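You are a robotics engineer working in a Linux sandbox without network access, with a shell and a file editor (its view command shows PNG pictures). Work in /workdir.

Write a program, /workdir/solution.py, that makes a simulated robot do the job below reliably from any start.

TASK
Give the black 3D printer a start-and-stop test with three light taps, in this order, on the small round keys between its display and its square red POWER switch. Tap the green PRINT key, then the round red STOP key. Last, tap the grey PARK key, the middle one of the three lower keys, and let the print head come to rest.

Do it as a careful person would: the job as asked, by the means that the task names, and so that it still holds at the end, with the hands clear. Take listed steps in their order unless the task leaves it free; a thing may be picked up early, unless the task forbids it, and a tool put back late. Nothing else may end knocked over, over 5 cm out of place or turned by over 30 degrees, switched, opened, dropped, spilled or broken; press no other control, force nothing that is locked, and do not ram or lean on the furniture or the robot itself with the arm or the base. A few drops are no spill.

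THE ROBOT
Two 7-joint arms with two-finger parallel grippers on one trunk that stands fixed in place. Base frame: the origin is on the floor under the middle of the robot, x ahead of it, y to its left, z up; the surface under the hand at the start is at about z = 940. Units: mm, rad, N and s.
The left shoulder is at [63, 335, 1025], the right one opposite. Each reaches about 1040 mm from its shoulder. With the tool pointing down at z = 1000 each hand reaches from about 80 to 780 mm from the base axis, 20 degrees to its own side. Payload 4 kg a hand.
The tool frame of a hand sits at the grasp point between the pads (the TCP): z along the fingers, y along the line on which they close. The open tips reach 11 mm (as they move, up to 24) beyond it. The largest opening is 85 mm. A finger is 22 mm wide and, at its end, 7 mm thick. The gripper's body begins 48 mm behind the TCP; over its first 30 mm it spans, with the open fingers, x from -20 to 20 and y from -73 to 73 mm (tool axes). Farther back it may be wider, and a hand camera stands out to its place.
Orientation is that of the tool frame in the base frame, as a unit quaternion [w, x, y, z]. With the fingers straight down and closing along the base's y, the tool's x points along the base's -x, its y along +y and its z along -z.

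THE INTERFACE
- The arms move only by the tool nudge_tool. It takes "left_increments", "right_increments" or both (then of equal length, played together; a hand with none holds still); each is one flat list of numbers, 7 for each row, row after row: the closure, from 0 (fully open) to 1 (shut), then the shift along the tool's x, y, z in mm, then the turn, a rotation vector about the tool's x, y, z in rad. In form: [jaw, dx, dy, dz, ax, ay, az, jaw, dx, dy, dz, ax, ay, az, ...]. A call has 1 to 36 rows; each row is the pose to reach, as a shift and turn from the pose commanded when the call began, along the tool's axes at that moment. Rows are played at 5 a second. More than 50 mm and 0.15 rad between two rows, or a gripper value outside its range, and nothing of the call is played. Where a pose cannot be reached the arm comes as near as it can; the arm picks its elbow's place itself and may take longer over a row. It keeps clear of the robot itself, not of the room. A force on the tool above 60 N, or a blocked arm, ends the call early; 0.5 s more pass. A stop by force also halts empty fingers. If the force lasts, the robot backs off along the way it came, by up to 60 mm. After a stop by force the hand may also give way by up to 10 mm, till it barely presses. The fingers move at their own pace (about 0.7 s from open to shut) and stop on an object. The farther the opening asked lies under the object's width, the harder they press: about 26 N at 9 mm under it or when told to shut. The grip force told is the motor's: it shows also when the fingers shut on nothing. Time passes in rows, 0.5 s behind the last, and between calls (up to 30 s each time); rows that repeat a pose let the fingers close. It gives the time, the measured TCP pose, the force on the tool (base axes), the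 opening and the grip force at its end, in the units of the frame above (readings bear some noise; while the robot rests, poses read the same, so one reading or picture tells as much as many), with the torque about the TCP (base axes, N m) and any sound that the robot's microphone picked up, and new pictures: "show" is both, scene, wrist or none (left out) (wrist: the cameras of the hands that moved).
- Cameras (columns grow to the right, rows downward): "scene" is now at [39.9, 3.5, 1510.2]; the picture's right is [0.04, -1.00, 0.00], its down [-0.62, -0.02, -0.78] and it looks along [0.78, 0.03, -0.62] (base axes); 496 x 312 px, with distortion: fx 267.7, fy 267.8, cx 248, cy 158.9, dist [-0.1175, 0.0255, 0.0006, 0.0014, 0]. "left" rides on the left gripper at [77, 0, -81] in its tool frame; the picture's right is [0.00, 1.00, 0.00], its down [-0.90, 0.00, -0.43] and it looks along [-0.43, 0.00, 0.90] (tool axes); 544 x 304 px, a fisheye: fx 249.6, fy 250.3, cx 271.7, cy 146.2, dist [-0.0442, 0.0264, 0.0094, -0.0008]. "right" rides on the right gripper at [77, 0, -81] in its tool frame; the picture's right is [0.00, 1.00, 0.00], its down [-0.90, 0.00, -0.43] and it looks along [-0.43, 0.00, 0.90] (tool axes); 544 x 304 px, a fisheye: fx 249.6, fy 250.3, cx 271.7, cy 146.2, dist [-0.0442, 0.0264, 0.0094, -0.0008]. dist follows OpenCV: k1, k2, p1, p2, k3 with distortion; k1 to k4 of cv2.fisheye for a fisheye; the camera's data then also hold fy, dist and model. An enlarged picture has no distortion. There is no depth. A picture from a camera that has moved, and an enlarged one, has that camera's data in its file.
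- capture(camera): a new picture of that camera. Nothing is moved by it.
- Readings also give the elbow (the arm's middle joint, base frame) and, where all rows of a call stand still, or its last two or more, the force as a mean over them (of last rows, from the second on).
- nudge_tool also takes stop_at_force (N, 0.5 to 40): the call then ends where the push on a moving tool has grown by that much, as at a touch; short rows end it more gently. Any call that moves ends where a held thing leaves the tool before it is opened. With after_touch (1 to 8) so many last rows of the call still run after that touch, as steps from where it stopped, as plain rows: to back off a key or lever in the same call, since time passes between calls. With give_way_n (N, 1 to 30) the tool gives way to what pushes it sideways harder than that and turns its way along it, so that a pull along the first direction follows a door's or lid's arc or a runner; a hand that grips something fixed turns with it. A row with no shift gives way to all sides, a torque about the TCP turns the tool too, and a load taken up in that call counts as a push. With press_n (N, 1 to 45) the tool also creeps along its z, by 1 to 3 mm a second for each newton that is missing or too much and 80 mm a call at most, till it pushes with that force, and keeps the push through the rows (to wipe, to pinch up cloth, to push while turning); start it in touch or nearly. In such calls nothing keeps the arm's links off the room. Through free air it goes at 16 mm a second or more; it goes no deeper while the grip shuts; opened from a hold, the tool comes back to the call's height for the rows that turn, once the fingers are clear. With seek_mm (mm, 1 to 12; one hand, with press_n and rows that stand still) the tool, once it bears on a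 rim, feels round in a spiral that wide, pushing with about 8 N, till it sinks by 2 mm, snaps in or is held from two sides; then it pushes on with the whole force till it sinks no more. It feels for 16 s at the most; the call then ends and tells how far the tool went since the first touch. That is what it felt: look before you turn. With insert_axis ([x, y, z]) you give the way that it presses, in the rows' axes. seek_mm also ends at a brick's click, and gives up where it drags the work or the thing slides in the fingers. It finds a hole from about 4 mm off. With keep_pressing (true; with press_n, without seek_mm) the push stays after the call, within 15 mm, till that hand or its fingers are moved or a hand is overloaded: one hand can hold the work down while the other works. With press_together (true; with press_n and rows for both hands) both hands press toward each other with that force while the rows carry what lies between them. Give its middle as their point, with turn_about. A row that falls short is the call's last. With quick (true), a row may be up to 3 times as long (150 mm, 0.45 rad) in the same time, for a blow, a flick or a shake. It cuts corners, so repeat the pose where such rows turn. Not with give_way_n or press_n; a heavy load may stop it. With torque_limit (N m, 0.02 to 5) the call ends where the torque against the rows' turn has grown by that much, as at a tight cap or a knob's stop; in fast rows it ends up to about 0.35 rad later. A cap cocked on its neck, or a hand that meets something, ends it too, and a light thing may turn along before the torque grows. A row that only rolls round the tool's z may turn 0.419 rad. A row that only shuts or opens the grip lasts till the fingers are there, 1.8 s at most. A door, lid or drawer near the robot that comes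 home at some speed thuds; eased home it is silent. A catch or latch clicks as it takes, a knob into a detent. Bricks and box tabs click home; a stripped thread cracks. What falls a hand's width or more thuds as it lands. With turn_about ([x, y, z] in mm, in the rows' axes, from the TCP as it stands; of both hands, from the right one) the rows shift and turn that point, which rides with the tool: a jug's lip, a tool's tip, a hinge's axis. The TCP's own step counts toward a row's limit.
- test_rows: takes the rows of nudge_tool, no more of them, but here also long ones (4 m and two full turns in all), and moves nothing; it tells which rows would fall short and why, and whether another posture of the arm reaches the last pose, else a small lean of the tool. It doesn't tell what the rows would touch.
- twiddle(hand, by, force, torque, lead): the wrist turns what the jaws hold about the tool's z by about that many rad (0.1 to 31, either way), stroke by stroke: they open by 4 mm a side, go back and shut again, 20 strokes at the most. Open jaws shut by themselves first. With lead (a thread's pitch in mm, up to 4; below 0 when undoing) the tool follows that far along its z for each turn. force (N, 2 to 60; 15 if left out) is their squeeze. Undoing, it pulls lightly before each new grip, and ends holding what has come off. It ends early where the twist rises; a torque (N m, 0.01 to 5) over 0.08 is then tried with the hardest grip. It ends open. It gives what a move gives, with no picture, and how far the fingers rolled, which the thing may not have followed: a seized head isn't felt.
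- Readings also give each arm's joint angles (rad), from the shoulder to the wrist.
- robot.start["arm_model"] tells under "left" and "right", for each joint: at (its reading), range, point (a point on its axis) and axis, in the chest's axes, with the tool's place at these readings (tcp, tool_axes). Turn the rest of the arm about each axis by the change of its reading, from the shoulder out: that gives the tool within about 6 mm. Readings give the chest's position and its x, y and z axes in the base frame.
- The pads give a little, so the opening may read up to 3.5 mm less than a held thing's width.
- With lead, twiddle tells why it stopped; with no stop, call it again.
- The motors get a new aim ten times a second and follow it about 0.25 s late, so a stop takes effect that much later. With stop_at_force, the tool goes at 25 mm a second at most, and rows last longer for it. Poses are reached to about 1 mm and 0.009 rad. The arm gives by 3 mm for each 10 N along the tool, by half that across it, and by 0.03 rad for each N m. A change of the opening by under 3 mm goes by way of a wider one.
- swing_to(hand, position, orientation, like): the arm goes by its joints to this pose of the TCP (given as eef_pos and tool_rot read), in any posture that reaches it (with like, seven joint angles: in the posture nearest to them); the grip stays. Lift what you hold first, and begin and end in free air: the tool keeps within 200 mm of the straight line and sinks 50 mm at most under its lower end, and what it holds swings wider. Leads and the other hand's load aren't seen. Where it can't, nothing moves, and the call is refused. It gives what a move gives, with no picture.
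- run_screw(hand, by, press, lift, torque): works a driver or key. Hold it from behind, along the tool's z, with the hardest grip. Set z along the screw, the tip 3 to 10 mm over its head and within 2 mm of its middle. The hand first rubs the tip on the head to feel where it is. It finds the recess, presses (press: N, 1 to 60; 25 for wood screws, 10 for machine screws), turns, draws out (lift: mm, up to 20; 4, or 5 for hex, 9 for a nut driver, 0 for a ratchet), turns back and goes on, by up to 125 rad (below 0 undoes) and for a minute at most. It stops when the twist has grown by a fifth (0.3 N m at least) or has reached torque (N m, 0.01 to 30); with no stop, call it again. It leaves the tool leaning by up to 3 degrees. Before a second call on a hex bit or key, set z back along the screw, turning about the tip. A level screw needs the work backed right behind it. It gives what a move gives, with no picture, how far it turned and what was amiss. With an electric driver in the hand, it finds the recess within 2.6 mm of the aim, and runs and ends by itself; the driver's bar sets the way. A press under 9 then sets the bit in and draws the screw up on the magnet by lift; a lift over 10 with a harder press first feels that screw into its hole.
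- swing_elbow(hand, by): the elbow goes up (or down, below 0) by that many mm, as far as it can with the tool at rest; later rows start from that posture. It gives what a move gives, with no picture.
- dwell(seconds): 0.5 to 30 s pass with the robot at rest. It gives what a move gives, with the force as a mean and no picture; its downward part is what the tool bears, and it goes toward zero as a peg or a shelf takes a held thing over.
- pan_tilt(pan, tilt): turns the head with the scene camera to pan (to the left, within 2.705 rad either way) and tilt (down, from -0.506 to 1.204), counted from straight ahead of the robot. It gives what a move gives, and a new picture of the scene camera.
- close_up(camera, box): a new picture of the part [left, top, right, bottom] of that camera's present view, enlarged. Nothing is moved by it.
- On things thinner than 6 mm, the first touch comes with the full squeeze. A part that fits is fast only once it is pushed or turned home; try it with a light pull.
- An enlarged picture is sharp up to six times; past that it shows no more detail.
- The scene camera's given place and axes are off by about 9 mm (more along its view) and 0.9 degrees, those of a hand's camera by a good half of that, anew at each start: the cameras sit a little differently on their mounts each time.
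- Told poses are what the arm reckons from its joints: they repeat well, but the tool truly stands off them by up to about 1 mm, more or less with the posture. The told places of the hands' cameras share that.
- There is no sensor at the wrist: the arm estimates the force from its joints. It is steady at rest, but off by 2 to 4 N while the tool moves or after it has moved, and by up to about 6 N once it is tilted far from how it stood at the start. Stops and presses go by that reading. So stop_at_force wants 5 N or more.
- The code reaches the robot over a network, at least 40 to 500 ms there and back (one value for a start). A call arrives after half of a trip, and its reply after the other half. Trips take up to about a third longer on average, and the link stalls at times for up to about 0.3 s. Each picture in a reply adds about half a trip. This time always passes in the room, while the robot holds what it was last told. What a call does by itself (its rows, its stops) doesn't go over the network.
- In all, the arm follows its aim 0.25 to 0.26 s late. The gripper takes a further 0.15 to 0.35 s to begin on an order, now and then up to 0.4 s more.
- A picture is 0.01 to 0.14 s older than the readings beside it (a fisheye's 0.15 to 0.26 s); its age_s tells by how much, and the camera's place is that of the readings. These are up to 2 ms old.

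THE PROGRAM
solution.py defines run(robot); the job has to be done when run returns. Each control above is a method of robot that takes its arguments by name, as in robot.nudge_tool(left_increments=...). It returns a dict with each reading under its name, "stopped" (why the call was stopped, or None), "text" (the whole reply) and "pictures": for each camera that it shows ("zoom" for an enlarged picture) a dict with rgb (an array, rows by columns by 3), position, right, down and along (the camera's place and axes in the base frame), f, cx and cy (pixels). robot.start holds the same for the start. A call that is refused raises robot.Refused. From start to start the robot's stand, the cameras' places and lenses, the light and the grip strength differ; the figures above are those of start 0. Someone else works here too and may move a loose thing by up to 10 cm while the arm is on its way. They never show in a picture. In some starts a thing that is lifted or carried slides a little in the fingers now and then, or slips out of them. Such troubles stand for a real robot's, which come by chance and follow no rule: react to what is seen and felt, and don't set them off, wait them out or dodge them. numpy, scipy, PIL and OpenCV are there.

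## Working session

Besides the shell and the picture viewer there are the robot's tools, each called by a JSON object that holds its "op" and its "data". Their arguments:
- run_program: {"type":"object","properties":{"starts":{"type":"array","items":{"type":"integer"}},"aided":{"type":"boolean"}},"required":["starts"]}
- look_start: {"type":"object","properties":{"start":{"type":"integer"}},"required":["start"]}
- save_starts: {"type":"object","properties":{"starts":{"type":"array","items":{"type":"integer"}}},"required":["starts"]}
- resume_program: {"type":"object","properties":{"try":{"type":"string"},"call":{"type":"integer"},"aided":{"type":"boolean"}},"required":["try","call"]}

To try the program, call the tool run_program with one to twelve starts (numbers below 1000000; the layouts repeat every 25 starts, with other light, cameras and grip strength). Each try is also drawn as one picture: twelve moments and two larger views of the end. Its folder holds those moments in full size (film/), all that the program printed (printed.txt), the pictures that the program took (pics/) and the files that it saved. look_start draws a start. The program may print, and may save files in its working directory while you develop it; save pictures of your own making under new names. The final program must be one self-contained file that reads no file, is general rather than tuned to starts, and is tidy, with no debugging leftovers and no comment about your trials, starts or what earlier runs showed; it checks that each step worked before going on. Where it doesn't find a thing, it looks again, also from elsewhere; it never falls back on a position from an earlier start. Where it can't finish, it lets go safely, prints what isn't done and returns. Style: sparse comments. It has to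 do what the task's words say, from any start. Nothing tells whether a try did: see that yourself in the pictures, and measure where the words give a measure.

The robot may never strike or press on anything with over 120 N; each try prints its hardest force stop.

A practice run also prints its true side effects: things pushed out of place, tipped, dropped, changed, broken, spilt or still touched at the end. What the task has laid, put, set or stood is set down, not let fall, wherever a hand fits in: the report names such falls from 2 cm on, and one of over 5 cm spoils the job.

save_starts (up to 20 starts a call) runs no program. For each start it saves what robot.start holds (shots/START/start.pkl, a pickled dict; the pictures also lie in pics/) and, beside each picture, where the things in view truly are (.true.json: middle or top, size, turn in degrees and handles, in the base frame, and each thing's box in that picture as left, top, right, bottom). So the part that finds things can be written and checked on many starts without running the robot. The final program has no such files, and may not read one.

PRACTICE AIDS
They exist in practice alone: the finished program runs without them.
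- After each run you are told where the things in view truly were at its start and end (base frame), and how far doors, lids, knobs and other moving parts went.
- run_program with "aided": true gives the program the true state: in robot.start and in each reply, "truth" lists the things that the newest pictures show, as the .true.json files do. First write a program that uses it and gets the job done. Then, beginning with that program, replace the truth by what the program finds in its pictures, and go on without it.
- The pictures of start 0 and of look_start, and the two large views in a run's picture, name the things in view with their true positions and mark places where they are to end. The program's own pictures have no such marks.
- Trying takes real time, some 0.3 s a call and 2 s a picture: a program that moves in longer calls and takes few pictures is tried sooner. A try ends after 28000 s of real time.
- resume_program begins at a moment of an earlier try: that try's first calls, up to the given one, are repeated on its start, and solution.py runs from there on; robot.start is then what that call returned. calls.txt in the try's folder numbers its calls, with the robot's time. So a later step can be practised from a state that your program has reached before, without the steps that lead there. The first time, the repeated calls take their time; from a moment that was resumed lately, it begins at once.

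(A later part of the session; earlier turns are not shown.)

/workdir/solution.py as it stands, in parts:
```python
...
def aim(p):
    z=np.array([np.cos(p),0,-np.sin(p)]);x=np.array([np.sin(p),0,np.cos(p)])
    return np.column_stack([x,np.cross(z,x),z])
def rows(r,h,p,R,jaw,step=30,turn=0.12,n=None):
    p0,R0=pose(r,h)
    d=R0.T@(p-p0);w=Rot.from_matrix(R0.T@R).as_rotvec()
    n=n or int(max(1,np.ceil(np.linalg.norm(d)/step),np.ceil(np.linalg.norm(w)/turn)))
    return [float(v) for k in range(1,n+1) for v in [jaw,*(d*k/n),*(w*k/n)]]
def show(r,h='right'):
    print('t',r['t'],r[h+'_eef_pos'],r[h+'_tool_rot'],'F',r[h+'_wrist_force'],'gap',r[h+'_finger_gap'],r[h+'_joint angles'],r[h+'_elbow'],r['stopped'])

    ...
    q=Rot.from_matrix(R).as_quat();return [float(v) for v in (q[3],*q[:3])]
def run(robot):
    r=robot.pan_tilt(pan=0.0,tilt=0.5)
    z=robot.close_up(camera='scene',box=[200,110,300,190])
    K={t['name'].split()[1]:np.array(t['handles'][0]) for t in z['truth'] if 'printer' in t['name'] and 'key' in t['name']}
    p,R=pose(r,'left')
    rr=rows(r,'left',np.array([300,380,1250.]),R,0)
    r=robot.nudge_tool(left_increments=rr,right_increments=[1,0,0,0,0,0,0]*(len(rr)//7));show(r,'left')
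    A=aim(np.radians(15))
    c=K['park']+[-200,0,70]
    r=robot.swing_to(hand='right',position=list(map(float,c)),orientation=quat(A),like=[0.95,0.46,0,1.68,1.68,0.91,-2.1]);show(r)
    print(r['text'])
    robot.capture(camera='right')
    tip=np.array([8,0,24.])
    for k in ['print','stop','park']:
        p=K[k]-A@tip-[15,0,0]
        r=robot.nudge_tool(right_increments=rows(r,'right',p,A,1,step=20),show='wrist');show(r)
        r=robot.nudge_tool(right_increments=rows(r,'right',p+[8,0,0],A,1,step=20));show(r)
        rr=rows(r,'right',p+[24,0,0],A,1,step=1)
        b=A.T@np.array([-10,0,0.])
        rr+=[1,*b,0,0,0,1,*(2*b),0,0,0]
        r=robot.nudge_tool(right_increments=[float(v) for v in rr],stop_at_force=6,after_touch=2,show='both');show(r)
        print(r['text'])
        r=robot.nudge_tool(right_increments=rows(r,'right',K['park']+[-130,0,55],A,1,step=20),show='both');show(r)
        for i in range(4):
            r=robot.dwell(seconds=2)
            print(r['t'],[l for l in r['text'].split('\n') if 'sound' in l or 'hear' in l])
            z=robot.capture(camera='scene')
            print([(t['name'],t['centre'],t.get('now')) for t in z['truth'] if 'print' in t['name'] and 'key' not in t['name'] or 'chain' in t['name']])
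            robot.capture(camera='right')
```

View /workdir/m.png

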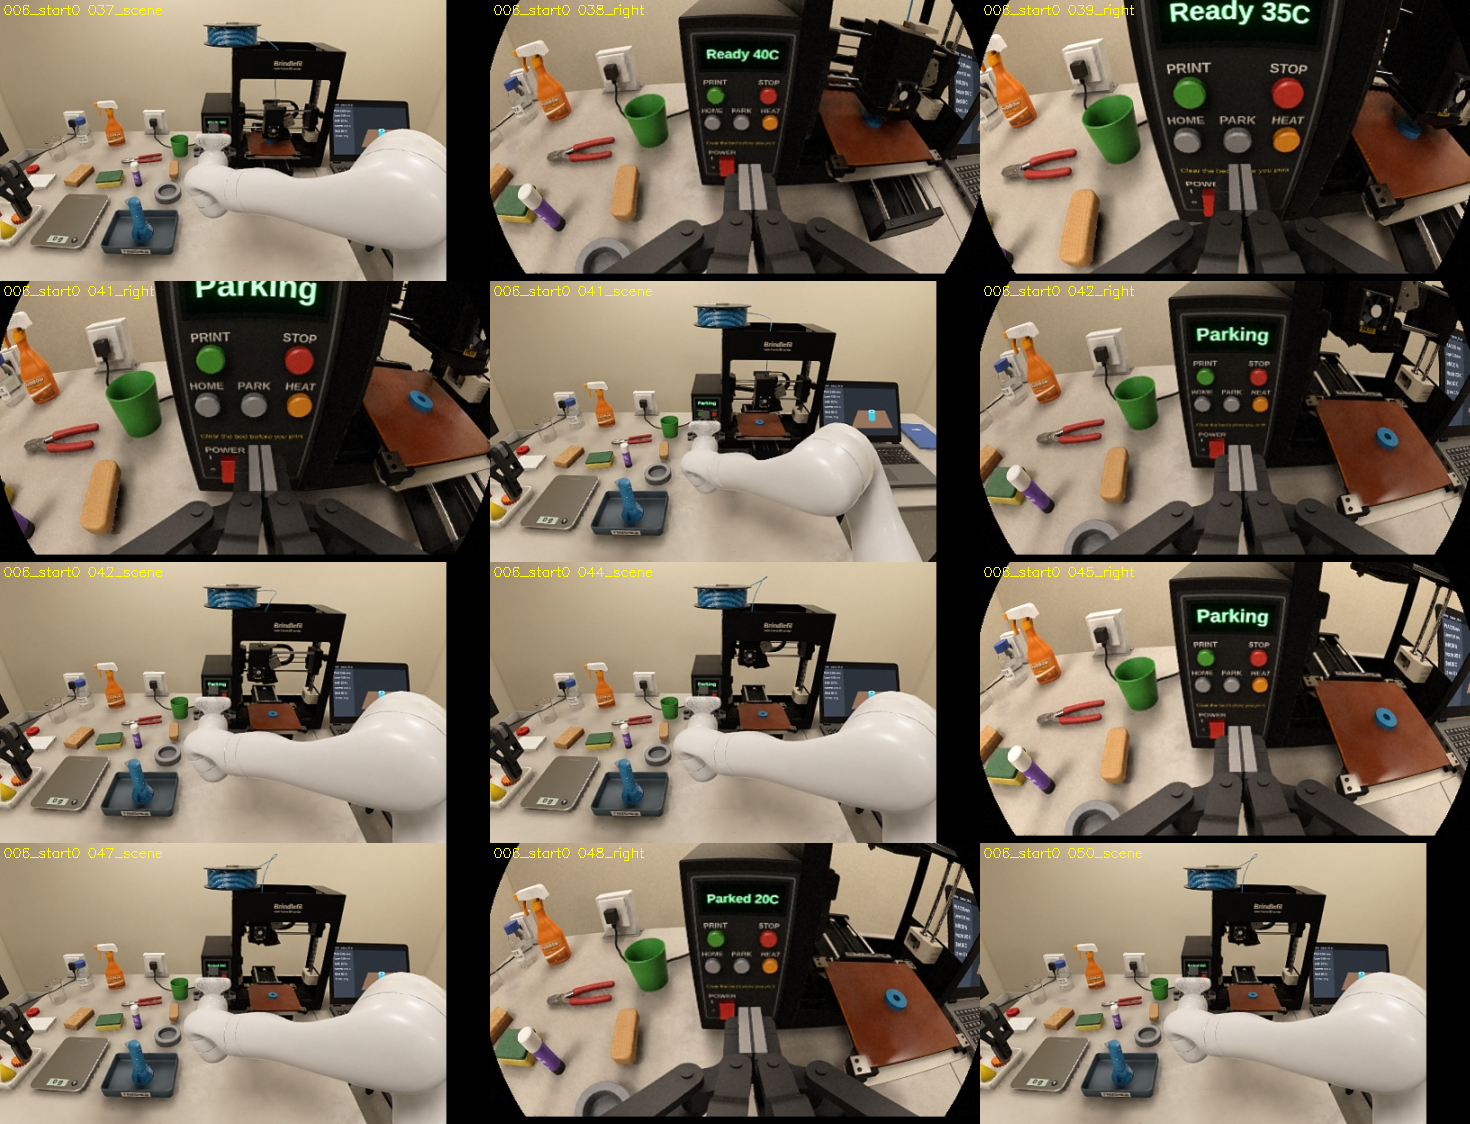

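```bash
cd /workdir; cp solution.py exp1.py; python3 - <<'E'
s=open('solution.py').read()
s=s[:s.index('def run(robot)')]
s+='''
def heard(r): return [l for l in r['text'].split('\\n') if 'heard' in l or 'touch' in l]
def run(robot):
    r=robot.start
    K={'print':np.array([827,64,1112.]),'stop':np.array([827,12,1112.]),'park':np.array([827,38,1078.])}
    A=aim(np.radians(15))
    tip=np.array([8,0,24.])
    r=robot.dwell(seconds=0.5)
    p=K['stop']-A@tip-[15,0,0]
    r=robot.nudge_tool(right_increments=rows(r,'right',p,A,1,step=20));show(r)
    r=robot.nudge_tool(right_increments=rows(r,'right',p+[12,0,0],A,1,step=20));show(r)
    b=A.T@np.array([1,0,0.])
    for i in range(13):
        r=robot.nudge_tool(right_increments=[1,*map(float,b*0.7),0,0,0]*3,show='wrist')
        print(i,r['right_eef_pos'],r['right_wrist_force'],heard(r),[t['now'] for t in r['truth'] if 'stop key' in t['name']])
    r=robot.nudge_tool(right_increments=rows(r,'right',p,A,1,step=20));show(r);print(heard(r))
    for step,f in ((1,6),(1,5),(0.7,5),(0.5,5),(0.7,4)):
        r=robot.nudge_tool(right_increments=rows(r,'right',p+[9,0,0],A,1,step=20)+rows(r,'right',p+[9,0,0],A,1,step=100)*2);show(r)
        t=r['t']
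        r=robot.nudge_tool(right_increments=rows(r,'right',p+[24,0,0],A,1,step=step),stop_at_force=f)
        print(step,f,r['t']-t,r['right_eef_pos'],r['right_wrist_force'],heard(r),r['stopped'])
        r=robot.dwell(seconds=0.5);show(r)
        r=robot.nudge_tool(right_increments=rows(r,'right',p,A,1,step=20));show(r)
'''
open('solution.py','w').write(s)
E
```

```text
(no output)
```

{"op": "resume_program", "data": {"try": "runs/006_start0", "call": 5, "aided": true}}

```text
start 0: the program ran to its end; ended at 80 s after 37 calls; force stops 0; side effects: none; picture: runs/007_start0/film.png
truly, at the start (base frame, mm): cylinder middle [510.0, 250.0, 1013.0], turned 90.0 degrees; finished tray middle [510.0, 250.0, 957.0], turned 92.0 degrees; bench scale tare button middle [464.0, 440.0, 959.0], slid to -0.0 (shut 0.0, open 2.0); cube with shifted layers middle [631.0, 327.0, 952.0], turned 136.0 degrees; gauge ring middle [685.0, 210.0, 952.0], turned 90.0 degrees
truly, at the end (base frame, mm): printer print key middle [831.0, 64.0, 1112.0], slid to -0.0 (shut 0.0, open 3.0); printer stop key middle [831.0, 12.0, 1112.0], slid to -0.0 (shut 0.0, open 3.0); printer park key middle [831.0, 38.0, 1078.0], slid to -0.0 (shut 0.0, open 3.0); printer home key middle [831.0, 69.0, 1078.0], slid to -0.0 (shut 0.0, open 3.0); upright cable chain middle [879.0, -44.0, 1155.0], slid to 0.2 (shut -2.0, open 168.0); printer power switch middle [829.0, 55.0, 1009.0], turned to 12.0 degrees (shut -12.0, open 12.0); filament printer middle [906.0, -134.0, 1212.0], turned 90.0 degrees; print platform middle [810.0, -168.0, 1036.0], slid to 0.0 (shut 0.0, open 160.0); bristle brush middle [810.0, 210.0, 957.0], turned -170.0 degrees; print head middle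 [904.0, -123.0, 1289.0], slid to -0.0 (shut -5.0, open 125.0); gauge ring middle [685.0, 210.0, 952.0], turned 90.0 degrees; printer gantry middle [959.0, -156.0, 1282.0], slid to 0.5 (shut 0.0, open 168.0); scrap cup middle [960.0, 210.0, 978.0], turned 90.0 degrees; glue stick cap middle [740.0, 335.0, 1022.0], turned -100.0 degrees; bench scale tare button middle [464.0, 440.0, 959.0], slid to -0.0 (shut 0.0, open 2.0); glue stick middle [740.0, 335.0, 982.0], turned -100.0 degrees
truly, parts that move: bench scale tare button slides from 0 (shut) to 2 (open) mm: -0 at the start, -0 to -0 on the way, -0 at the end; printer power switch turns from -12 (shut) to 12 (open) degrees: 12 at the start, 12 to 12 on the way, 12 at the end; upright cable chain slides from -2 (shut) to 168 (open) mm: 0 at the start, 0 to 0.2 on the way, 0.2 at the end; print platform slides from 0 (shut) to 160 (open) mm: 0 at the start, 0 to 0 on the way, 0 at the end; print head slides from -5 (shut) to 125 (open) mm: -0 at the start, -0 to -0 on the way, -0 at the end; printer gantry slides from 0 (shut) to 168 (open) mm: 0 at the start, 0 to 0.5 on the way, 0.5 at the end; printer print key slides from 0 (shut) to 3 (open) mm: -0 at the start, -0 to -0 on the way, -0 at the end; printer stop key slides from 0 (shut) to 3 (open) mm: -0 at the start, -0 to 3 on the way, -0 at the end
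 0.61] F [-1.6, -0.9, -1.1] gap 0.0 [0.672, 0.737, 0.033, 1.316, 1.772, 0.628, -2.04] [284.9, -157.9, 1335.9] None
t 56.2 [787.0, 11.0, 1111.2] [0.001, 0.793, 0.002, 0.609] F [0.3, -0.1, -0.1] gap 0.0 [0.691, 0.705, 0.035, 1.377, 1.799, 0.651, -2.077] [273.9, -160.0, 1345.1] None
t 57.5 [795.7, 12.3, 1109.7] [-0.001, 0.793, -0.002, 0.609] F [1.1, 0.0, 0.1] gap 0.0 [0.681, 0.724, 0.033, 1.344, 1.782, 0.642, -2.059] [280.0, -158.9, 1339.9] None
0.7 5 4.200000000000003 [803.9, 12.6, 1110.1] [-0.8, -0.8, -1.6] ['heard: click'] stopped in row 17 (right hand): the force on the tool changed by as much as was asked; the commanded pose now lies on the row's line, as far along as the tool got
t 62.9 [803.8, 12.6, 1110.1] [0.003, 0.793, 0.0, 0.609] F [-0.8, -1.1, -1.5] gap 0.0 [0.674, 0.738, 0.031, 1.312, 1.763, 0.634, -2.023] [284.9, -157.0, 1336.0] None
t 63.8 [787.7, 10.7, 1110.3] [-0.001, 0.793, -0.001, 0.609] F [1.7, -0.8, -0.9] gap 0.0 [0.688, 0.707, 0.031, 1.375, 1.796, 0.651, -2.08] [274.8, -160.0, 1344.0] None
t 65.1 [796.0, 12.3, 1110.5] [-0.001, 0.793, -0.002, 0.609] F [0.8, 0.2, -1.5] gap 0.0 [0.681, 0.724, 0.031, 1.34, 1.777, 0.642, -2.051] [279.9, -158.9, 1340.2] None
0.5 5 5.400000000000006 [803.9, 13.1, 1110.3] [-1.9, -0.9, -0.8] ['heard: click'] stopped in row 24 (right hand): the force on the tool changed by as much as was asked; the commanded pose now lies on the row's line, as far along as the tool got
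t 71.7 [803.9, 13.1, 1110.3] [0.0, 0.794, 0.005, 0.608] F [-1.7, -1.2, -0.9] gap 0.0 [0.67, 0.737, 0.031, 1.316, 1.772, 0.625, -2.028] [285.0, -159.0, 1336.9] None
t 72.6 [787.6, 11.4, 1111.0] [-0.001, 0.794, -0.002, 0.608] F [2.7, 0.1, -1.0] gap 0.0 [0.688, 0.707, 0.03, 1.372, 1.791, 0.651, -2.072] [274.9, -161.0, 1344.7] None
t 73.9 [795.8, 11.8, 1110.2] [0.0, 0.794, -0.003, 0.608] F [0.7, -0.8, -0.1] gap 0.0 [0.679, 0.723, 0.03, 1.342, 1.778, 0.642, -2.053] [279.9, -159.0, 1339.9] None
0.7 4 4.099999999999994 [803.9, 11.8, 1110.8] [-1.1, 0.2, -1.9] ['heard: click'] stopped in row 17 (right hand): the force on the tool changed by as much as was asked; the commanded pose now lies on the row's line, as far along as the tool got
t 79.2 [803.9, 11.8, 1110.8] [0.003, 0.794, 0.0, 0.608] F [-1.1, 0.3, -2.0] gap 0.0 [0.67, 0.737, 0.03, 1.311, 1.759, 0.635, -2.018] [285.2, -158.0, 1336.0] None
t 80.1 [787.7, 12.5, 1111.5] [-0.002, 0.793, 0.001, 0.609] F [1.0, -0.3, -0.9] gap 0.0 [0.688, 0.707, 0.03, 1.374, 1.803, 0.649, -2.08] [275.0, -160.9, 1345.1] None
```

```bash
cd /workdir; cut -c1-200 runs/007_start0/printed.txt | sed 's/gap 0.0.*//' | head -30
```

```text
t 22.5 [786.9, 12.9, 1111.0] [0.0, 0.792, 0.003, 0.61] F [0.0, 1.2, -0.1] 
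t 23.6 [799.1, 11.6, 1111.0] [-0.002, 0.793, -0.001, 0.609] F [-0.5, 1.1, -1.0] 
0 [799.8, 11.8, 1110.4] [0.2, 0.5, 0.1] [] [-0.0]
1 [799.8, 11.7, 1110.5] [0.2, 0.4, -0.1] [] [-0.0]
2 [801.0, 11.6, 1110.4] [-0.3, 0.0, -1.9] [] [-0.0]
3 [801.5, 11.6, 1110.6] [-0.9, 0.5, -1.1] [] [-0.0]
4 [802.2, 11.9, 1110.4] [-1.0, -0.3, -1.2] [] [0.6]
5 [802.7, 11.9, 1110.4] [-0.6, -0.8, -1.5] [] [1.1]
6 [803.4, 11.7, 1110.8] [-1.4, -1.1, -0.6] ['heard: click'] [1.9]
7 [803.8, 11.7, 1110.8] [-1.1, -0.5, -0.8] [] [2.2]
8 [804.5, 11.7, 1110.4] [-3.1, -1.1, -0.5] [] [3.0]
9 [804.5, 11.7, 1110.4] [-3.0, -1.0, -0.5] [] [3.0]
10 [804.6, 11.7, 1110.4] [-4.7, -2.0, -0.4] [] [3.0]
11 [804.7, 11.8, 1110.4] [-7.7, -2.6, -0.8] [] [3.0]
12 [804.7, 11.8, 1110.5] [-9.9, -3.3, -0.6] [] [3.0]
t 42.6 [791.0, 11.6, 1111.0] [-0.002, 0.793, -0.001, 0.609] F [1.1, -0.2, -1.3] 
[]
t 43.9 [795.4, 11.9, 1109.5] [0.002, 0.793, 0.002, 0.61] F [1.4, -0.5, -0.5] 
1 6 3.5 [804.0, 12.3, 1110.3] [-2.2, 0.3, -0.2] ['heard: click'] stopped in row 14 (right hand): the force on the tool changed by as much as was asked; the commanded pose now lies on the row's line, a
t 48.6 [804.0, 12.3, 1110.3] [0.002, 0.793, 0.002, 0.609] F [-2.6, 0.6, -0.3] 
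t 49.5 [787.5, 11.4, 1111.0] [-0.002, 0.796, -0.001, 0.606] F [0.7, 0.1, -1.1] 
t 50.8 [795.3, 12.5, 1110.3] [-0.001, 0.793, -0.001, 0.61] F [1.1, -0.4, -1.0] 
1 5 3.3000000000000043 [804.1, 13.0, 1110.7] [-1.5, -1.2, -1.0] ['heard: click'] stopped in row 13 (right hand): the force on the tool changed by as much as was asked; the commanded pose now lies on t
t 55.3 [804.1, 13.0, 1110.7] [-0.001, 0.793, -0.001, 0.61] F [-1.6, -0.9, -1.1] 
t 56.2 [787.0, 11.0, 1111.2] [0.001, 0.793, 0.002, 0.609] F [0.3, -0.1, -0.1] 
t 57.5 [795.7, 12.3, 1109.7] [-0.001, 0.793, -0.002, 0.609] F [1.1, 0.0, 0.1] 
0.7 5 4.200000000000003 [803.9, 12.6, 1110.1] [-0.8, -0.8, -1.6] ['heard: click'] stopped in row 17 (right hand): the force on the tool changed by as much as was asked; the commanded pose now lies on 
t 62.9 [803.8, 12.6, 1110.1] [0.003, 0.793, 0.0, 0.609] F [-0.8, -1.1, -1.5] 
t 63.8 [787.7, 10.7, 1110.3] [-0.001, 0.793, -0.001, 0.609] F [1.7, -0.8, -0.9] 
t 65.1 [796.0, 12.3, 1110.5] [-0.001, 0.793, -0.002, 0.609] F [0.8, 0.2, -1.5] 
```

```bash
cd /workdir; cp solution.py exp2.py; cat > solution.py <<'E'
"""Start-and-stop test of the 3D printer: tap PRINT, STOP and PARK with the shut right hand."""
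import itertools

import cv2
import numpy as np
from scipy.optimize import least_squares
from scipy.spatial.transform import Rotation

# Panel frame (mm): origin on the face of PARK, x into the panel, y to the left, z up.
KEYS = {"PRINT": (0, 26, 34), "STOP": (0, -26, 34), "HEAT": (0, -31, 0),
        "HOME": (0, 31, 0), "PARK": (0, 0, 0)}
KEY_MIDDLES = np.array(list(KEYS.values()), float) + (2.5, 0, 0)
KEY_DIAMETER = 17.0
PANEL_MIDDLE = (0, 0, 40)

TIP = np.array([8.0, 0.0, 24.0])
PITCH = np.radians(15)
ELBOW_UP = [0.95, 0.46, 0.0, 1.68, 1.68, 0.91, -2.1]
FAR, HOVER = (-180, 0, 70), (-60, 0, 25)
SLANTED_VIEWS = [((-110, 0, 45), 0.6, 0.2), ((-110, 0, 45), -0.6, -0.2)]


class Failed(Exception):
    pass


def turn(x=0.0, y=0.0, z=0.0):
    return Rotation.from_rotvec([x, y, z]).as_matrix()


def camera_axes(picture):
    return np.column_stack([picture["right"], picture["down"], picture["along"]])


def round_blobs(rgb):
    """Bright round spots as (centre, diameter, colour)."""
    smooth = cv2.GaussianBlur(rgb, (0, 0), 1.0)
    value = smooth.max(axis=2)
    disc = cv2.getStructuringElement(cv2.MORPH_ELLIPSE, (7, 7))
    found = []
    for level in (70, 95, 120, 50, 150):
        mask = cv2.morphologyEx((value > level).astype(np.uint8), cv2.MORPH_OPEN, disc)
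        count, labels, stats, centres = cv2.connectedComponentsWithStats(mask)
        for i in range(1, count):
            area = stats[i, cv2.CC_STAT_AREA]
            if not 50 < area < 12000 or any(np.linalg.norm(centres[i] - c) < d / 2 for c, d, _ in found):
                continue
            rows, columns = np.nonzero(labels == i)
            minor, major = 4 * np.sqrt(np.linalg.eigvalsh(np.cov(columns, rows)))
            if minor > 0.6 * major and area > 0.95 * np.pi / 4 * minor * major:
                found.append((centres[i], np.sqrt(minor * major), np.median(smooth[rows, columns], axis=0)))
    return found


def colour_name(colour):
    r, g, b = colour
    if g > 1.15 * r and g > 1.3 * b:
        return "green"
    if r > 1.9 * b and r > g:
        return "red" if g - b < 0.25 * (r - b) else "orange"
    return "grey"


def find_keys(rgb):
    """Pixels of the five keys, in the order of KEYS, or None."""
    blobs = {"green": [], "red": [], "orange": [], "grey": []}
    for centre, diameter, colour in round_blobs(rgb):
        blobs[colour_name(colour)].append((centre, diameter))
    if len(blobs["grey"]) < 2:
        return None
    layout = np.column_stack([-KEY_MIDDLES[:, 1:], np.ones(len(KEYS))])
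    for coloured in itertools.product(blobs["green"], blobs["red"], blobs["orange"]):
        affine = np.linalg.solve(layout[:3], np.array([centre for centre, _ in coloured]))
        most, least = np.linalg.svd(affine[:2], compute_uv=False)
        if np.linalg.det(affine[:2]) <= 0 or least < 0.5 * most:
            continue
        size = KEY_DIAMETER * np.sqrt(most * least)
        expected = layout @ affine
        keys = list(coloured) + [min(blobs["grey"], key=lambda blob: np.linalg.norm(blob[0] - place))
                                 for place in expected[3:]]
        if all(np.linalg.norm(centre - place) < 0.7 * size and 0.7 < diameter / size < 1.5
               for (centre, diameter), place in zip(keys, expected)):
            return np.array([centre for centre, _ in keys])
    return None


def to_base(panel, points):
    """A panel pose is (x, y, z, yaw)."""
    return np.asarray(points, float) @ turn(z=panel[3]).T + panel[:3]


def project(picture, points, mount=np.zeros(6)):
    """Pixels of base points in an enlarged picture; mount is the camera's shift and turn on its seat."""
    local = ((points - picture["position"]) @ camera_axes(picture) - mount[:3]) @ turn(*mount[3:])
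    return picture["f"] * local[:, :2] / local[:, 2:] + (picture["cx"], picture["cy"])


def misses(view, panel, mount):
    """How far the fitted keys lie from the seen ones, in mm at the panel."""
    picture, pixels = view
    mm_per_pixel = np.linalg.norm(panel[:3] - picture["position"]) / picture["f"]
    return (project(picture, to_base(panel, KEY_MIDDLES), mount) - pixels).ravel() * mm_per_pixel


def fit_panel(views, guess, mount=np.zeros(6)):
    def cost(panel):
        return np.concatenate([misses(view, panel, mount) / 0.4 for view in views] + [[(panel[3] - guess[3]) / 0.1]])
    return least_squares(cost, guess, x_scale=[1, 1, 1, 0.01]).x


def fit_panel_and_mount(views, guess):
    spread = np.array([4, 4, 4, 0.008, 0.008, 0.008])
    def cost(both):
        return np.concatenate([misses(view, both[:4], both[4:]) / 0.4 for view in views] + [both[4:] / spread])
    both = least_squares(cost, np.r_[guess, np.zeros(6)], x_scale=np.r_[1, 1, 1, 0.01, spread]).x
    return both[:4], both[4:]


def worst_miss(views, panel, mount=np.zeros(6)):
    return max(np.abs(misses(view, panel, mount)).max() for view in views)


class Job:
    def __init__(self, robot):
        self.robot = robot
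        self.now = robot.start
        self.panel = None
        self.mount = np.zeros(6)
        self.lens = robot.start["pictures"]["right"]
        position, axes = self.pose("right")
        self.camera_offset = axes.T @ (self.lens["position"] - position)
        self.camera_turn = axes.T @ camera_axes(self.lens)

    def pose(self, hand):
        w, x, y, z = self.now[hand + "_tool_rot"]
        return np.array(self.now[hand + "_eef_pos"], float), Rotation.from_quat([x, y, z, w]).as_matrix()

    def move(self, hand, position, axes, jaw=1.0):
        start, start_axes = self.pose(hand)
        shift = start_axes.T @ (position - start)
        twist = Rotation.from_matrix(start_axes.T @ axes).as_rotvec()
        steps = int(max(np.linalg.norm(shift) / 25, np.linalg.norm(twist) / 0.12)) + 1
        rows = [[jaw, *(shift * k / steps), *(twist * k / steps)] for k in [*range(1, steps + 1), steps]]
        self.now = self.robot.nudge_tool(**{hand + "_increments": np.ravel(rows).tolist()})
        if self.now["stopped"] or np.linalg.norm(self.pose(hand)[0] - position) > 6:
            raise Failed(f"the {hand} hand did not get where it was sent ({self.now['stopped']})")

    def tool_pose(self, tip, roll=0.0, yaw=0.0):
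        """Tool pose that puts the fingertips at a point of the panel frame, camera on top."""
        level = np.array([[0, 0, 1], [0, -1, 0], [1, 0, 0]])
        axes = turn(z=self.panel[3] + yaw) @ turn(y=PITCH) @ level @ turn(z=roll)
        return to_base(self.panel, tip) - axes @ TIP, axes

    def reach(self, tip, roll=0.0, yaw=0.0):
        self.move("right", *self.tool_pose(tip, roll, yaw))

    def zoom(self, camera, centre, half_width, half_height):
        height, width = self.robot.start["pictures"][camera]["rgb"].shape[:2]
        u = np.clip(centre[0], half_width, width - half_width)
        v = np.clip(centre[1], half_height, height - half_height)
        box = [int(u - half_width), int(v - half_height), int(u + half_width), int(v + half_height)]
        return self.robot.close_up(camera=camera, box=box)["pictures"]["zoom"]

    def hand_picture(self, radius=70):
        position, axes = self.pose("right")
        local = self.camera_turn.T @ (axes.T @ (to_base(self.panel, PANEL_MIDDLE) - position) - self.camera_offset)
        aside = max(np.hypot(*local[:2]), 1e-6)
        centre = self.lens["f"] * np.arctan2(aside, local[2]) * local[:2] / aside + (self.lens["cx"], self.lens["cy"])
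        half = min(self.lens["f"] * np.arctan2(radius, np.linalg.norm(local)), 140)
        return self.zoom("right", centre, half, half)

    def hand_view(self):
        for radius in (75, 100, 140):
            picture = self.hand_picture(radius)
            pixels = find_keys(picture["rgb"])
            if pixels is not None:
                return picture, pixels
        return None

    def get_ready(self):
        position, axes = self.pose("left")
        self.move("left", position + (-30, 340 - position[1], 20), axes, jaw=0.0)
        self.now = self.robot.nudge_tool(right_increments=[1, 0, 0, 0, 0, 0, 0] * 3)

    def find_panel(self):
        for pan, tilt in ((0, 0.5), (0.3, 0.4), (-0.3, 0.6)):
            self.now = self.robot.pan_tilt(pan=pan, tilt=tilt)
            wide = self.now["pictures"]["scene"]
            middle = np.array([wide["cx"], wide["cy"]])
            for step in sorted(itertools.product((0, -110, 110), (0, -60, 60)), key=np.linalg.norm):
                picture = self.zoom("scene", middle + step, 76, 48)
                pixels = find_keys(picture["rgb"])
                if pixels is None:
                    continue
                ray = np.append((pixels[-1] - (picture["cx"], picture["cy"])) / picture["f"], 1)
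                depth = picture["f"] * np.linalg.norm(KEY_MIDDLES[0] - KEY_MIDDLES[1]) / np.linalg.norm(pixels[0] - pixels[1])
                guess = np.append(picture["position"] + camera_axes(picture) @ ray * depth, 0)
                views = [(picture, pixels)]
                closer = self.zoom("scene", middle + wide["f"] * ray[:2], 42, 26)
                pixels = find_keys(closer["rgb"])
                if pixels is not None:
                    views.append((closer, pixels))
                self.panel = fit_panel(views, guess)
                print("DBG scene", len(views), self.panel.round(3), worst_miss(views, self.panel))
                if worst_miss(views, self.panel) < 3:
                    return
        raise Failed("the printer's keys were not found")

    def face_panel(self):
        position, axes = self.tool_pose(FAR)
        x, y, z, w = Rotation.from_matrix(axes).as_quat().tolist()
        self.now = self.robot.swing_to(hand="right", position=position.tolist(), orientation=[w, x, y, z], like=ELBOW_UP)

    def survey(self):
        views = []
        for place in [(FAR, 0, 0), *SLANTED_VIEWS, (HOVER, 0, 0)]:
            self.reach(*place)
            view = self.hand_view()
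            if view:
                views.append(view)
                self.panel, self.mount = fit_panel_and_mount(views, self.panel)
                print("DBG hand", len(views), self.panel.round(3), self.mount.round(3), worst_miss(views, self.panel, self.mount))

    def tap(self, key, depth):
        self.reach(np.add(KEYS[key], (-7, 0, 0)))
        start, axes = self.pose("right")
        marks = [*np.linspace(-5, depth, int(depth) + 6), depth, depth - 5, depth - 12]
        rows = [[1, *(axes.T @ (self.tool_pose(np.add(KEYS[key], (x, 0, 0)))[0] - start)), 0, 0, 0] for x in marks]
        self.now = self.robot.nudge_tool(right_increments=np.ravel(rows).tolist(), stop_at_force=5, after_touch=2)
        print("DBG tap", key, self.now["t"], self.now["right_eef_pos"], self.now["stopped"], [l for l in self.now["text"].split("\n") if "heard" in l or "touch" in l])
        self.reach(HOVER)


def run(robot):
    np.set_printoptions(suppress=True, linewidth=200)
    job = Job(robot)
    job.get_ready()
    job.find_panel()
    job.face_panel()
    job.survey()
    for key in ("PRINT", "STOP", "PARK"):
        job.tap(key, 5)
        view = job.hand_view()
        print("DBG again", job.now["t"], fit_panel([view], job.panel, job.mount).round(3))
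    for i in range(3):
        job.now = robot.dwell(seconds=2)
        job.hand_view()
E
```

```text
(no output)
```

```bash
cd /workdir; cat > off.py <<'E'
import json,glob,cv2,numpy as np,importlib,sys
import solution as S
np.set_printoptions(suppress=True,linewidth=200,precision=3)
def load(f):
    p={k:(np.array(v) if isinstance(v,list) else v) for k,v in json.load(open(f[:-4]+'.json')).items()}
    p['rgb']=cv2.imread(f)[:,:,::-1].copy();return p
if __name__=='__main__':
  for f in sys.argv[1:]:
    p=load(f);print(f,p['rgb'].shape,{k:v for k,v in p.items() if k!='rgb'})
    for c,d,col in S.round_blobs(p['rgb']):print('  ',c,round(d,1),col,S.colour_name(col))
    px=S.find_keys(p['rgb'])
    if px is not None:
        P=S.fit_panel([(p,px)],np.array([800,0,1100,0.]));print(P,S.misses((p,px),P,np.zeros(6)))
E
python3 off.py runs/005_start0/pics/00[28]_zoom.png
```

```text
runs/005_start0/pics/002_zoom.png (312, 496, 3) {'position': array([  46.2,    0.1, 1527.6]), 'right': array([ 0.001, -1.   ,  0.   ]), 'down': array([-0.478, -0.   , -0.878]), 'along': array([ 0.878,  0.001, -0.478]), 'f': 1035.5, 'cx': 240.3, 'cy': 190.5, 'age_s': 0.042}
   [233.186 104.453] 10.6 [123.  140.  126.5] grey
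   [185.199 150.601] 20.3 [ 88. 154.  52.] green
   [246.137 150.822] 20.9 [186.  56.  41.] red
   [252.165 185.563] 20.8 [207. 128.  31.] orange
   [180.693 185.442] 19.7 [149. 141. 133.] grey
   [216.239 185.478] 19.5 [143. 135. 127.] grey
   [198.5   254.127] 29.4 [190.  45.  32.] red
   [348.076 189.114] 11.6 [145. 125.  97.] grey
   [419.446 120.607] 8.5 [172.5 159.  138. ] grey
[ 836.835   21.505 1100.251   -0.004] [ 0.167 -0.095  0.097 -0.166 -0.239  0.104 -0.047  0.059  0.017  0.103]
runs/005_start0/pics/008_zoom.png (544, 544, 3) {'position': array([ 617.8,   39.9, 1221.7]), 'right': array([ 0.003, -1.   ,  0.003]), 'down': array([-0.649, -0.004, -0.761]), 'along': array([ 0.761, -0.   , -0.649]), 'f': 591.1, 'cx': 270.9, 'cy': 347.1, 'age_s': 0.248}
   [209.197 171.318] 9.3 [151.  142.5 129. ] grey
   [377.429 175.701] 10.0 [154. 140. 126.] grey
   [226.731 209.502] 44.9 [ 90. 158.  53.] green
   [360.674 210.199] 46.4 [203.  58.  42.] red
   [283.595 251.23 ] 9.9 [151.5 141.5 129. ] grey
   [308.036 251.107] 8.5 [154.  145.  131.5] grey
   [354.613 251.892] 12.0 [147. 133. 119.] grey
   [373.71  251.899] 9.6 [152. 138. 123.] grey
   [203.134 251.388] 9.3 [148. 138. 126.] grey
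   [218.451 282.138] 39.7 [152. 142. 133.] grey
   [291.438 282.37 ] 40.1 [153. 143. 135.] grey
   [364.269 282.652] 41.8 [226. 138.  33.] orange
   [336.5 339. ] 8.3 [117.5 101.5  49. ] orange
   [256.5   362.241] 8.7 [125.5 113.  101. ] grey
   [254.138 400.379] 51.3 [194.  45.  32.] red
   [492.413 280.35 ] 10.2 [137. 117.  87.] grey
   [385.707  84.862] 8.7 [211.5 228.  216. ] grey
   [234.698  96.458] 11.3 [213.5 234.  220.5] grey
   [254.577 101.038] 10.2 [203.  222.  207.5] grey
   [329.675 104.13 ] 10.1 [218. 235. 223.] grey
   [350.361 103.59 ] 8.9 [206. 222. 210.] grey
   [342.358 174.601] 15.9 [117. 106.  96.] grey
   [219.159 404.391] 9.4 [98. 88. 78.] grey
   [208.971  94.71 ] 9.6 [237. 245. 239.] grey
   [303.062 103.188] 9.2 [223. 240. 228.] grey
   [  5.076 212.136] 9.3 [173.5 159.5 142.5] grey
[ 824.738   31.247 1079.369    0.   ] [ 0.01  -0.038 -0.034 -0.091 -0.028  0.066  0.067  0.022 -0.012  0.054]
```

{"op": "run_program", "data": {"starts": [0,1,2,5]}}

```text
start 0: the program ran to its end; ended at 61 s after 32 calls; force stops 0; side effects: none; picture: runs/008_start0/film.png
truly, at the start (base frame, mm): cylinder middle [510.0, 250.0, 1013.0], turned 90.0 degrees; finished tray middle [510.0, 250.0, 957.0], turned 92.0 degrees; bench scale tare button middle [464.0, 440.0, 959.0], slid to -0.0 (shut 0.0, open 2.0); cube with shifted layers middle [631.0, 327.0, 952.0], turned 136.0 degrees; gauge ring middle [685.0, 210.0, 952.0], turned 90.0 degrees
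truly, at the end (base frame, mm): printer print key middle [831.0, 64.0, 1112.0], slid to -0.0 (shut 0.0, open 3.0); printer stop key middle [831.0, 12.0, 1112.0], slid to -0.0 (shut 0.0, open 3.0); printer park key middle [831.0, 38.0, 1078.0], slid to -0.0 (shut 0.0, open 3.0); printer home key middle [831.0, 69.0, 1078.0], slid to -0.0 (shut 0.0, open 3.0); printer heat key middle [831.0, 7.0, 1078.0], slid to -0.0 (shut 0.0, open 3.0); printer power switch middle [829.0, 55.0, 1009.0], turned to 12.0 degrees (shut -12.0, open 12.0); upright cable chain middle [879.0, -44.0, 1155.0], slid to 0.1 (shut -2.0, open 168.0); filament printer middle [906.0, -134.0, 1212.0], turned 90.0 degrees; print platform middle [810.0, -168.0, 1036.0], slid to 0.0 (shut 0.0, open 160.0); bristle brush middle [810.0, 210.0, 957.0], turned -170.0 degrees; gauge ring middle [685.0, 210.0, 952.0], turned 90.0 degrees; print head middle [904.0, -123.0, 1289.0], slid to -0.0 (shut -5.0, open 125.0); glue stick cap middle [740.0, 335.0, 1022.0], turned -100.0 degrees; scrap cup middle [960.0, 210.0, 978.0], turned 90.0 degrees; glue stick middle [740.0, 335.0, 982.0], turned -100.0 degrees; cylinder middle [510.0, 250.0, 1013.0], turned 90.0 degrees
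truly, parts that move: bench scale tare button slides from 0 (shut) to 2 (open) mm: -0 at the start, -0 to -0 on the way, -0 at the end; printer print key slides from 0 (shut) to 3 (open) mm: -0 at the start, -0 to -0 on the way, -0 at the end; printer stop key slides from 0 (shut) to 3 (open) mm: -0 at the start, -0 to -0 on the way, -0 at the end; printer park key slides from 0 (shut) to 3 (open) mm: -0 at the start, -0 to -0 on the way, -0 at the end; printer heat key slides from 0 (shut) to 3 (open) mm: -0 at the start, -0 to -0 on the way, -0 at the end; printer home key slides from 0 (shut) to 3 (open) mm: -0 at the start, -0 to -0 on the way, -0 at the end; printer power switch turns from -12 (shut) to 12 (open) degrees: 12 at the start, 12 to 12 on the way, 12 at the end; upright cable chain slides from -2 (shut) to 168 (open) mm: 0 at the start, 0 to 0.1 on the way, 0.1 at the end
DBG scene 2 [ 836.501   21.448 1100.386   -0.004] 0.44395098153582996
DBG hand 1 [ 824.549   31.523 1079.016    0.001] [ 0.     0.    -0.005 -0.001  0.    -0.   ] 0.07931263669045774
DBG hand 2 [ 822.781   38.954 1077.775    0.01 ] [-5.991  0.662 -0.246 -0.005 -0.004 -0.004] 0.13566031630463188
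DBG hand 3 [ 824.581   39.796 1078.208    0.009] [-7.21   0.512  0.783 -0.001 -0.003 -0.004] 0.16008575699399272
DBG hand 4 [ 823.714   39.802 1078.182    0.008] [-7.466  1.318  0.11  -0.    -0.002 -0.003] 0.14153921016902712
DBG tap PRINT 35.8 [792.0, 65.5, 1111.3] None []
DBG again 37.3 [ 823.731   39.652 1077.652    0.006]
DBG tap STOP 42.8 [791.5, 13.7, 1111.0] None []
DBG again 44.2 [ 823.92    39.448 1077.876    0.006]
DBG tap PARK 49.6 [791.9, 39.9, 1077.0] None ['heard: click']
DBG again 51.1 [ 824.064   39.346 1077.606    0.005]

start 1: the program ran to its end; ended at 65 s after 32 calls; force stops 0; side effects: none; picture: runs/008_start1/film.png
truly, at the start (base frame, mm): printer print key middle [881.0, 14.0, 1112.0], slid to -0.0 (shut 0.0, open 3.0); printer stop key middle [881.0, -38.0, 1112.0], slid to -0.0 (shut 0.0, open 3.0); printer park key middle [881.0, -12.0, 1078.0], slid to -0.0 (shut 0.0, open 3.0); cylinder middle [560.0, 200.0, 1013.0], turned 90.0 degrees; finished tray middle [560.0, 200.0, 957.0], turned 92.0 degrees; bench scale tare button middle [514.0, 390.0, 959.0], slid to -0.0 (shut 0.0, open 2.0)
truly, at the end (base frame, mm): printer print key middle [881.0, 14.0, 1112.0], slid to -0.0 (shut 0.0, open 3.0); printer stop key middle [881.0, -38.0, 1112.0], slid to -0.0 (shut 0.0, open 3.0); printer park key middle [881.0, -12.0, 1078.0], slid to -0.0 (shut 0.0, open 3.0); printer heat key middle [881.0, -43.0, 1078.0], slid to -0.0 (shut 0.0, open 3.0); printer home key middle [881.0, 19.0, 1078.0], slid to -0.0 (shut 0.0, open 3.0); printer power switch middle [879.0, 5.0, 1009.0], turned to 12.0 degrees (shut -12.0, open 12.0); upright cable chain middle [929.0, -94.0, 1155.0], slid to 0.5 (shut -2.0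, open 168.0); filament printer middle [956.0, -184.0, 1212.0], turned 90.0 degrees; print platform middle [860.0, -218.0, 1036.0], slid to 0.1 (shut 0.0, open 160.0); bristle brush middle [860.0, 160.0, 957.0], turned -170.0 degrees; gauge ring middle [735.0, 160.0, 952.0], turned 90.0 degrees; print head middle [954.0, -173.0, 1288.0], slid to -0.0 (shut -5.0, open 125.0); scrap cup middle [1010.0, 160.0, 978.0], turned 90.0 degrees; glue stick cap middle [790.0, 285.0, 1022.0], turned -100.0 degrees; glue stick middle [790.0, 285.0, 982.0], turned -100.0 degrees; cylinder middle [560.0, 200.0, 1013.0], turned 90.0 degrees
truly, parts that move: printer print key slides from 0 (shut) to 3 (open) mm: -0 at the start, -0 to -0 on the way, -0 at the end; printer stop key slides from 0 (shut) to 3 (open) mm: -0 at the start, -0 to -0 on the way, -0 at the end; printer park key slides from 0 (shut) to 3 (open) mm: -0 at the start, -0 to -0 on the way, -0 at the end; bench scale tare button slides from 0 (shut) to 2 (open) mm: -0 at the start, -0 to -0 on the way, -0 at the end; printer heat key slides from 0 (shut) to 3 (open) mm: -0 at the start, -0 to -0 on the way, -0 at the end; printer home key slides from 0 (shut) to 3 (open) mm: -0 at the start, -0 to -0 on the way, -0 at the end; printer power switch turns from -12 (shut) to 12 (open) degrees: 12 at the start, 12 to 12 on the way, 12 at the end; upright cable chain slides from -2 (shut) to 168 (open) mm: 0 at the start, 0 to 61.5 on the way, 0.5 at the end
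DBG scene 2 [ 879.702  -12.606 1077.877    0.02 ] 0.3368438600649327
DBG hand 1 [ 878.896  -13.315 1085.272   -0.01 ] [ 0.     0.004 -0.021 -0.001  0.002 -0.003] 0.1386967452927946
DBG hand 2 [ 877.948  -13.735 1079.2     -0.001] [-0.427  3.841  3.417 -0.005  0.005 -0.004] 0.1332194521034466
DBG hand 3 [ 880.246  -12.64  1078.698    0.003] [-0.123  4.104  5.442 -0.001  0.001 -0.007] 0.17383354960639225
DBG hand 4 [ 879.571  -12.669 1078.706    0.004] [-0.176  4.687  5.117 -0.     0.002 -0.008] 0.17869807984318758
DBG tap PRINT 38.0 [843.0, 12.9, 1111.8] None ['a touch in row 10; it went on from row 13', 'heard: click']
DBG again 39.6 [ 879.599  -12.532 1078.799    0.004]
DBG tap STOP 45.5 [843.3, -39.2, 1110.6] None ['a touch in row 10; it went on from row 13', 'heard: click']
DBG again 47.1 [ 879.75   -12.78  1078.642    0.002]
DBG tap PARK 52.7 [843.2, -13.0, 1077.6] None ['a touch in row 9; it went on from row 13', 'heard: click']
DBG again 54.3 [ 879.568  -12.734 1078.89     0.003]

start 2: the program ran to its end; ended at 55 s after 32 calls; force stops 0; side effects: none; picture: runs/008_start2/film.png
truly, at the start (base frame, mm): cylinder middle [510.0, 200.0, 1013.0], turned 90.0 degrees; finished tray middle [510.0, 200.0, 957.0], turned 92.0 degrees; bench scale tare button middle [464.0, 390.0, 959.0], slid to -0.0 (shut 0.0, open 2.0); cube with shifted layers middle [631.0, 277.0, 952.0], turned 136.0 degrees; gauge ring middle [685.0, 160.0, 952.0], turned 90.0 degrees
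truly, at the end (base frame, mm): printer print key middle [831.0, 14.0, 1112.0], slid to -0.0 (shut 0.0, open 3.0); printer stop key middle [831.0, -38.0, 1112.0], slid to -0.0 (shut 0.0, open 3.0); printer park key middle [831.0, -12.0, 1078.0], slid to -0.0 (shut 0.0, open 3.0); printer heat key middle [831.0, -43.0, 1078.0], slid to -0.0 (shut 0.0, open 3.0); printer home key middle [831.0, 19.0, 1078.0], slid to -0.0 (shut 0.0, open 3.0); printer power switch middle [829.0, 5.0, 1009.0], turned to 12.0 degrees (shut -12.0, open 12.0); upright cable chain middle [879.0, -94.0, 1155.0], slid to 0.5 (shut -2.0, open 168.0); filament printer middle [906.0, -184.0, 1212.0], turned 90.0 degrees; print platform middle [810.0, -218.0, 1036.0], slid to 0.0 (shut 0.0, open 160.0); bristle brush middle [810.0, 160.0, 957.0], turned -170.0 degrees; gauge ring middle [685.0, 160.0, 952.0], turned 90.0 degrees; print head middle [904.0, -173.0, 1288.0], slid to -0.0 (shut -5.0, open 125.0); scrap cup middle [960.0, 160.0, 978.0], turned 90.0 degrees; glue stick cap middle [740.0, 285.0, 1022.0], turned -100.0 degrees; bench scale tare button middle [464.0, 390.0, 959.0], slid to -0.0 (shut 0.0, open 2.0); glue stick middle [740.0, 285.0, 982.0], turned -100.0 degrees
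truly, parts that move: bench scale tare button slides from 0 (shut) to 2 (open) mm: -0 at the start, -0 to -0 on the way, -0 at the end; printer print key slides from 0 (shut) to 3 (open) mm: -0 at the start, -0 to 0.1 on the way, -0 at the end; printer stop key slides from 0 (shut) to 3 (open) mm: -0 at the start, -0 to 0.1 on the way, -0 at the end; printer park key slides from 0 (shut) to 3 (open) mm: -0 at the start, -0 to 0.3 on the way, -0 at the end; printer home key slides from 0 (shut) to 3 (open) mm: -0 at the start, -0 to -0 on the way, -0 at the end; printer heat key slides from 0 (shut) to 3 (open) mm: -0 at the start, -0 to -0 on the way, -0 at the end; printer power switch turns from -12 (shut) to 12 (open) degrees: 12 at the start, 12 to 12 on the way, 12 at the end; upright cable chain slides from -2 (shut) to 168 (open) mm: 0 at the start, 0 to 45.4 on the way, 0.5 at the end
DBG scene 2 [ 815.318    1.994 1082.532   -0.001] 0.24804010536752022
DBG hand 1 [ 825.417  -11.649 1085.209    0.014] [-0.     0.001 -0.004  0.    -0.001  0.001] 0.08549986973588482
DBG hand 2 [ 826.533  -14.923 1076.633    0.014] [ 1.714  5.049  5.484 -0.003  0.003  0.004] 0.15777918595296464
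DBG hand 3 [ 831.718  -11.334 1077.082    0.013] [-0.551  5.651  9.994  0.011 -0.     0.001] 0.2272163610034779
DBG hand 4 [ 833.9    -11.253 1077.196    0.011] [-0.986  3.36  11.709  0.008  0.001  0.003] 0.2808401331034761
DBG tap PRINT 33.6 [793.3, 14.3, 1109.5] None ['a touch in row 6; it went on from row 13', 'heard: click']
DBG again 35.0 [ 833.853  -11.08  1076.524    0.012]
DBG tap STOP 39.0 [793.0, -37.3, 1109.7] None ['a touch in row 5; it went on from row 13', 'heard: click']
DBG again 40.4 [ 833.197  -11.101 1077.11     0.01 ]
DBG tap PARK 44.7 [792.6, -11.4, 1076.6] None ['a touch in row 6; it went on from row 13', 'heard: click']
DBG again 46.1 [ 834.069  -11.338 1077.332    0.01 ]

start 5: the program ran to its end; ended at 62 s after 32 calls; force stops 0; side effects: none; picture: runs/008_start5/film.png
truly, at the start (base frame, mm): cylinder middle [510.0, 200.0, 1013.0], turned 90.0 degrees; finished tray middle [510.0, 200.0, 957.0], turned 92.0 degrees; bench scale tare button middle [464.0, 390.0, 959.0], slid to -0.0 (shut 0.0, open 2.0); cube with shifted layers middle [631.0, 277.0, 952.0], turned 136.0 degrees; gauge ring middle [685.0, 160.0, 952.0], turned 90.0 degrees
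truly, at the end (base frame, mm): printer print key middle [831.0, 14.0, 1112.0], slid to -0.0 (shut 0.0, open 3.0); printer stop key middle [831.0, -38.0, 1112.0], slid to -0.0 (shut 0.0, open 3.0); printer park key middle [831.0, -12.0, 1078.0], slid to -0.0 (shut 0.0, open 3.0); printer heat key middle [831.0, -43.0, 1078.0], slid to -0.0 (shut 0.0, open 3.0); printer home key middle [831.0, 19.0, 1078.0], slid to -0.0 (shut 0.0, open 3.0); printer power switch middle [829.0, 5.0, 1009.0], turned to 12.0 degrees (shut -12.0, open 12.0); upright cable chain middle [879.0, -94.0, 1155.0], slid to 0.5 (shut -2.0, open 168.0); filament printer middle [906.0, -184.0, 1212.0], turned 90.0 degrees; print platform middle [810.0, -218.0, 1036.0], slid to 0.0 (shut 0.0, open 160.0); bristle brush middle [810.0, 160.0, 957.0], turned -170.0 degrees; gauge ring middle [685.0, 160.0, 952.0], turned 90.0 degrees; print head middle [904.0, -173.0, 1288.0], slid to -0.0 (shut -5.0, open 125.0); glue stick cap middle [740.0, 285.0, 1022.0], turned -100.0 degrees; scrap cup middle [960.0, 160.0, 978.0], turned 90.0 degrees; glue stick middle [740.0, 285.0, 982.0], turned -100.0 degrees; bench scale tare button middle [464.0, 390.0, 959.0], slid to -0.0 (shut 0.0, open 2.0)
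truly, parts that move: bench scale tare button slides from 0 (shut) to 2 (open) mm: -0 at the start, -0 to -0 on the way, -0 at the end; printer print key slides from 0 (shut) to 3 (open) mm: -0 at the start, -0 to -0 on the way, -0 at the end; printer stop key slides from 0 (shut) to 3 (open) mm: -0 at the start, -0 to -0 on the way, -0 at the end; printer park key slides from 0 (shut) to 3 (open) mm: -0 at the start, -0 to -0 on the way, -0 at the end; printer heat key slides from 0 (shut) to 3 (open) mm: -0 at the start, -0 to -0 on the way, -0 at the end; printer home key slides from 0 (shut) to 3 (open) mm: -0 at the start, -0 to -0 on the way, -0 at the end; printer power switch turns from -12 (shut) to 12 (open) degrees: 12 at the start, 12 to 12 on the way, 12 at the end; upright cable chain slides from -2 (shut) to 168 (open) mm: 0 at the start, 0 to 54.4 on the way, 0.5 at the end
DBG scene 2 [ 820.297  -24.422 1065.586   -0.012] 0.669533280636677
DBG hand 1 [ 822.009  -21.426 1078.82     0.002] [ 0.     0.    -0.003 -0.     0.001 -0.001] 0.050805231110824564
DBG hand 2 [ 820.689  -14.498 1076.783    0.012] [-5.656  1.222  0.33  -0.004 -0.003 -0.005] 0.15799945934282827
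DBG hand 3 [ 825.444  -12.066 1077.686    0.009] [-8.147  0.917  3.657  0.007 -0.003 -0.004] 0.17997100820971937
DBG hand 4 [ 825.909  -12.082 1077.689    0.008] [-8.453  0.348  3.986  0.006 -0.002 -0.004] 0.20410215541685828
DBG tap PRINT 36.8 [792.7, 13.4, 1110.8] None ['heard: click']
DBG again 38.3 [ 826.067  -12.18  1077.565    0.007]
DBG tap STOP 44.1 [797.3, -38.6, 1109.0] stopped in row 14 (right hand): the force on the tool changed by as much as was asked; the commanded pose now lies on the row's line, as far along as the tool got ['heard: click']
DBG again 45.6 [ 826.131  -11.996 1077.758    0.007]
DBG tap PARK 51.1 [793.1, -11.3, 1075.8] None ['heard: click']
DBG again 52.6 [ 826.241  -12.286 1077.307    0.007]
```

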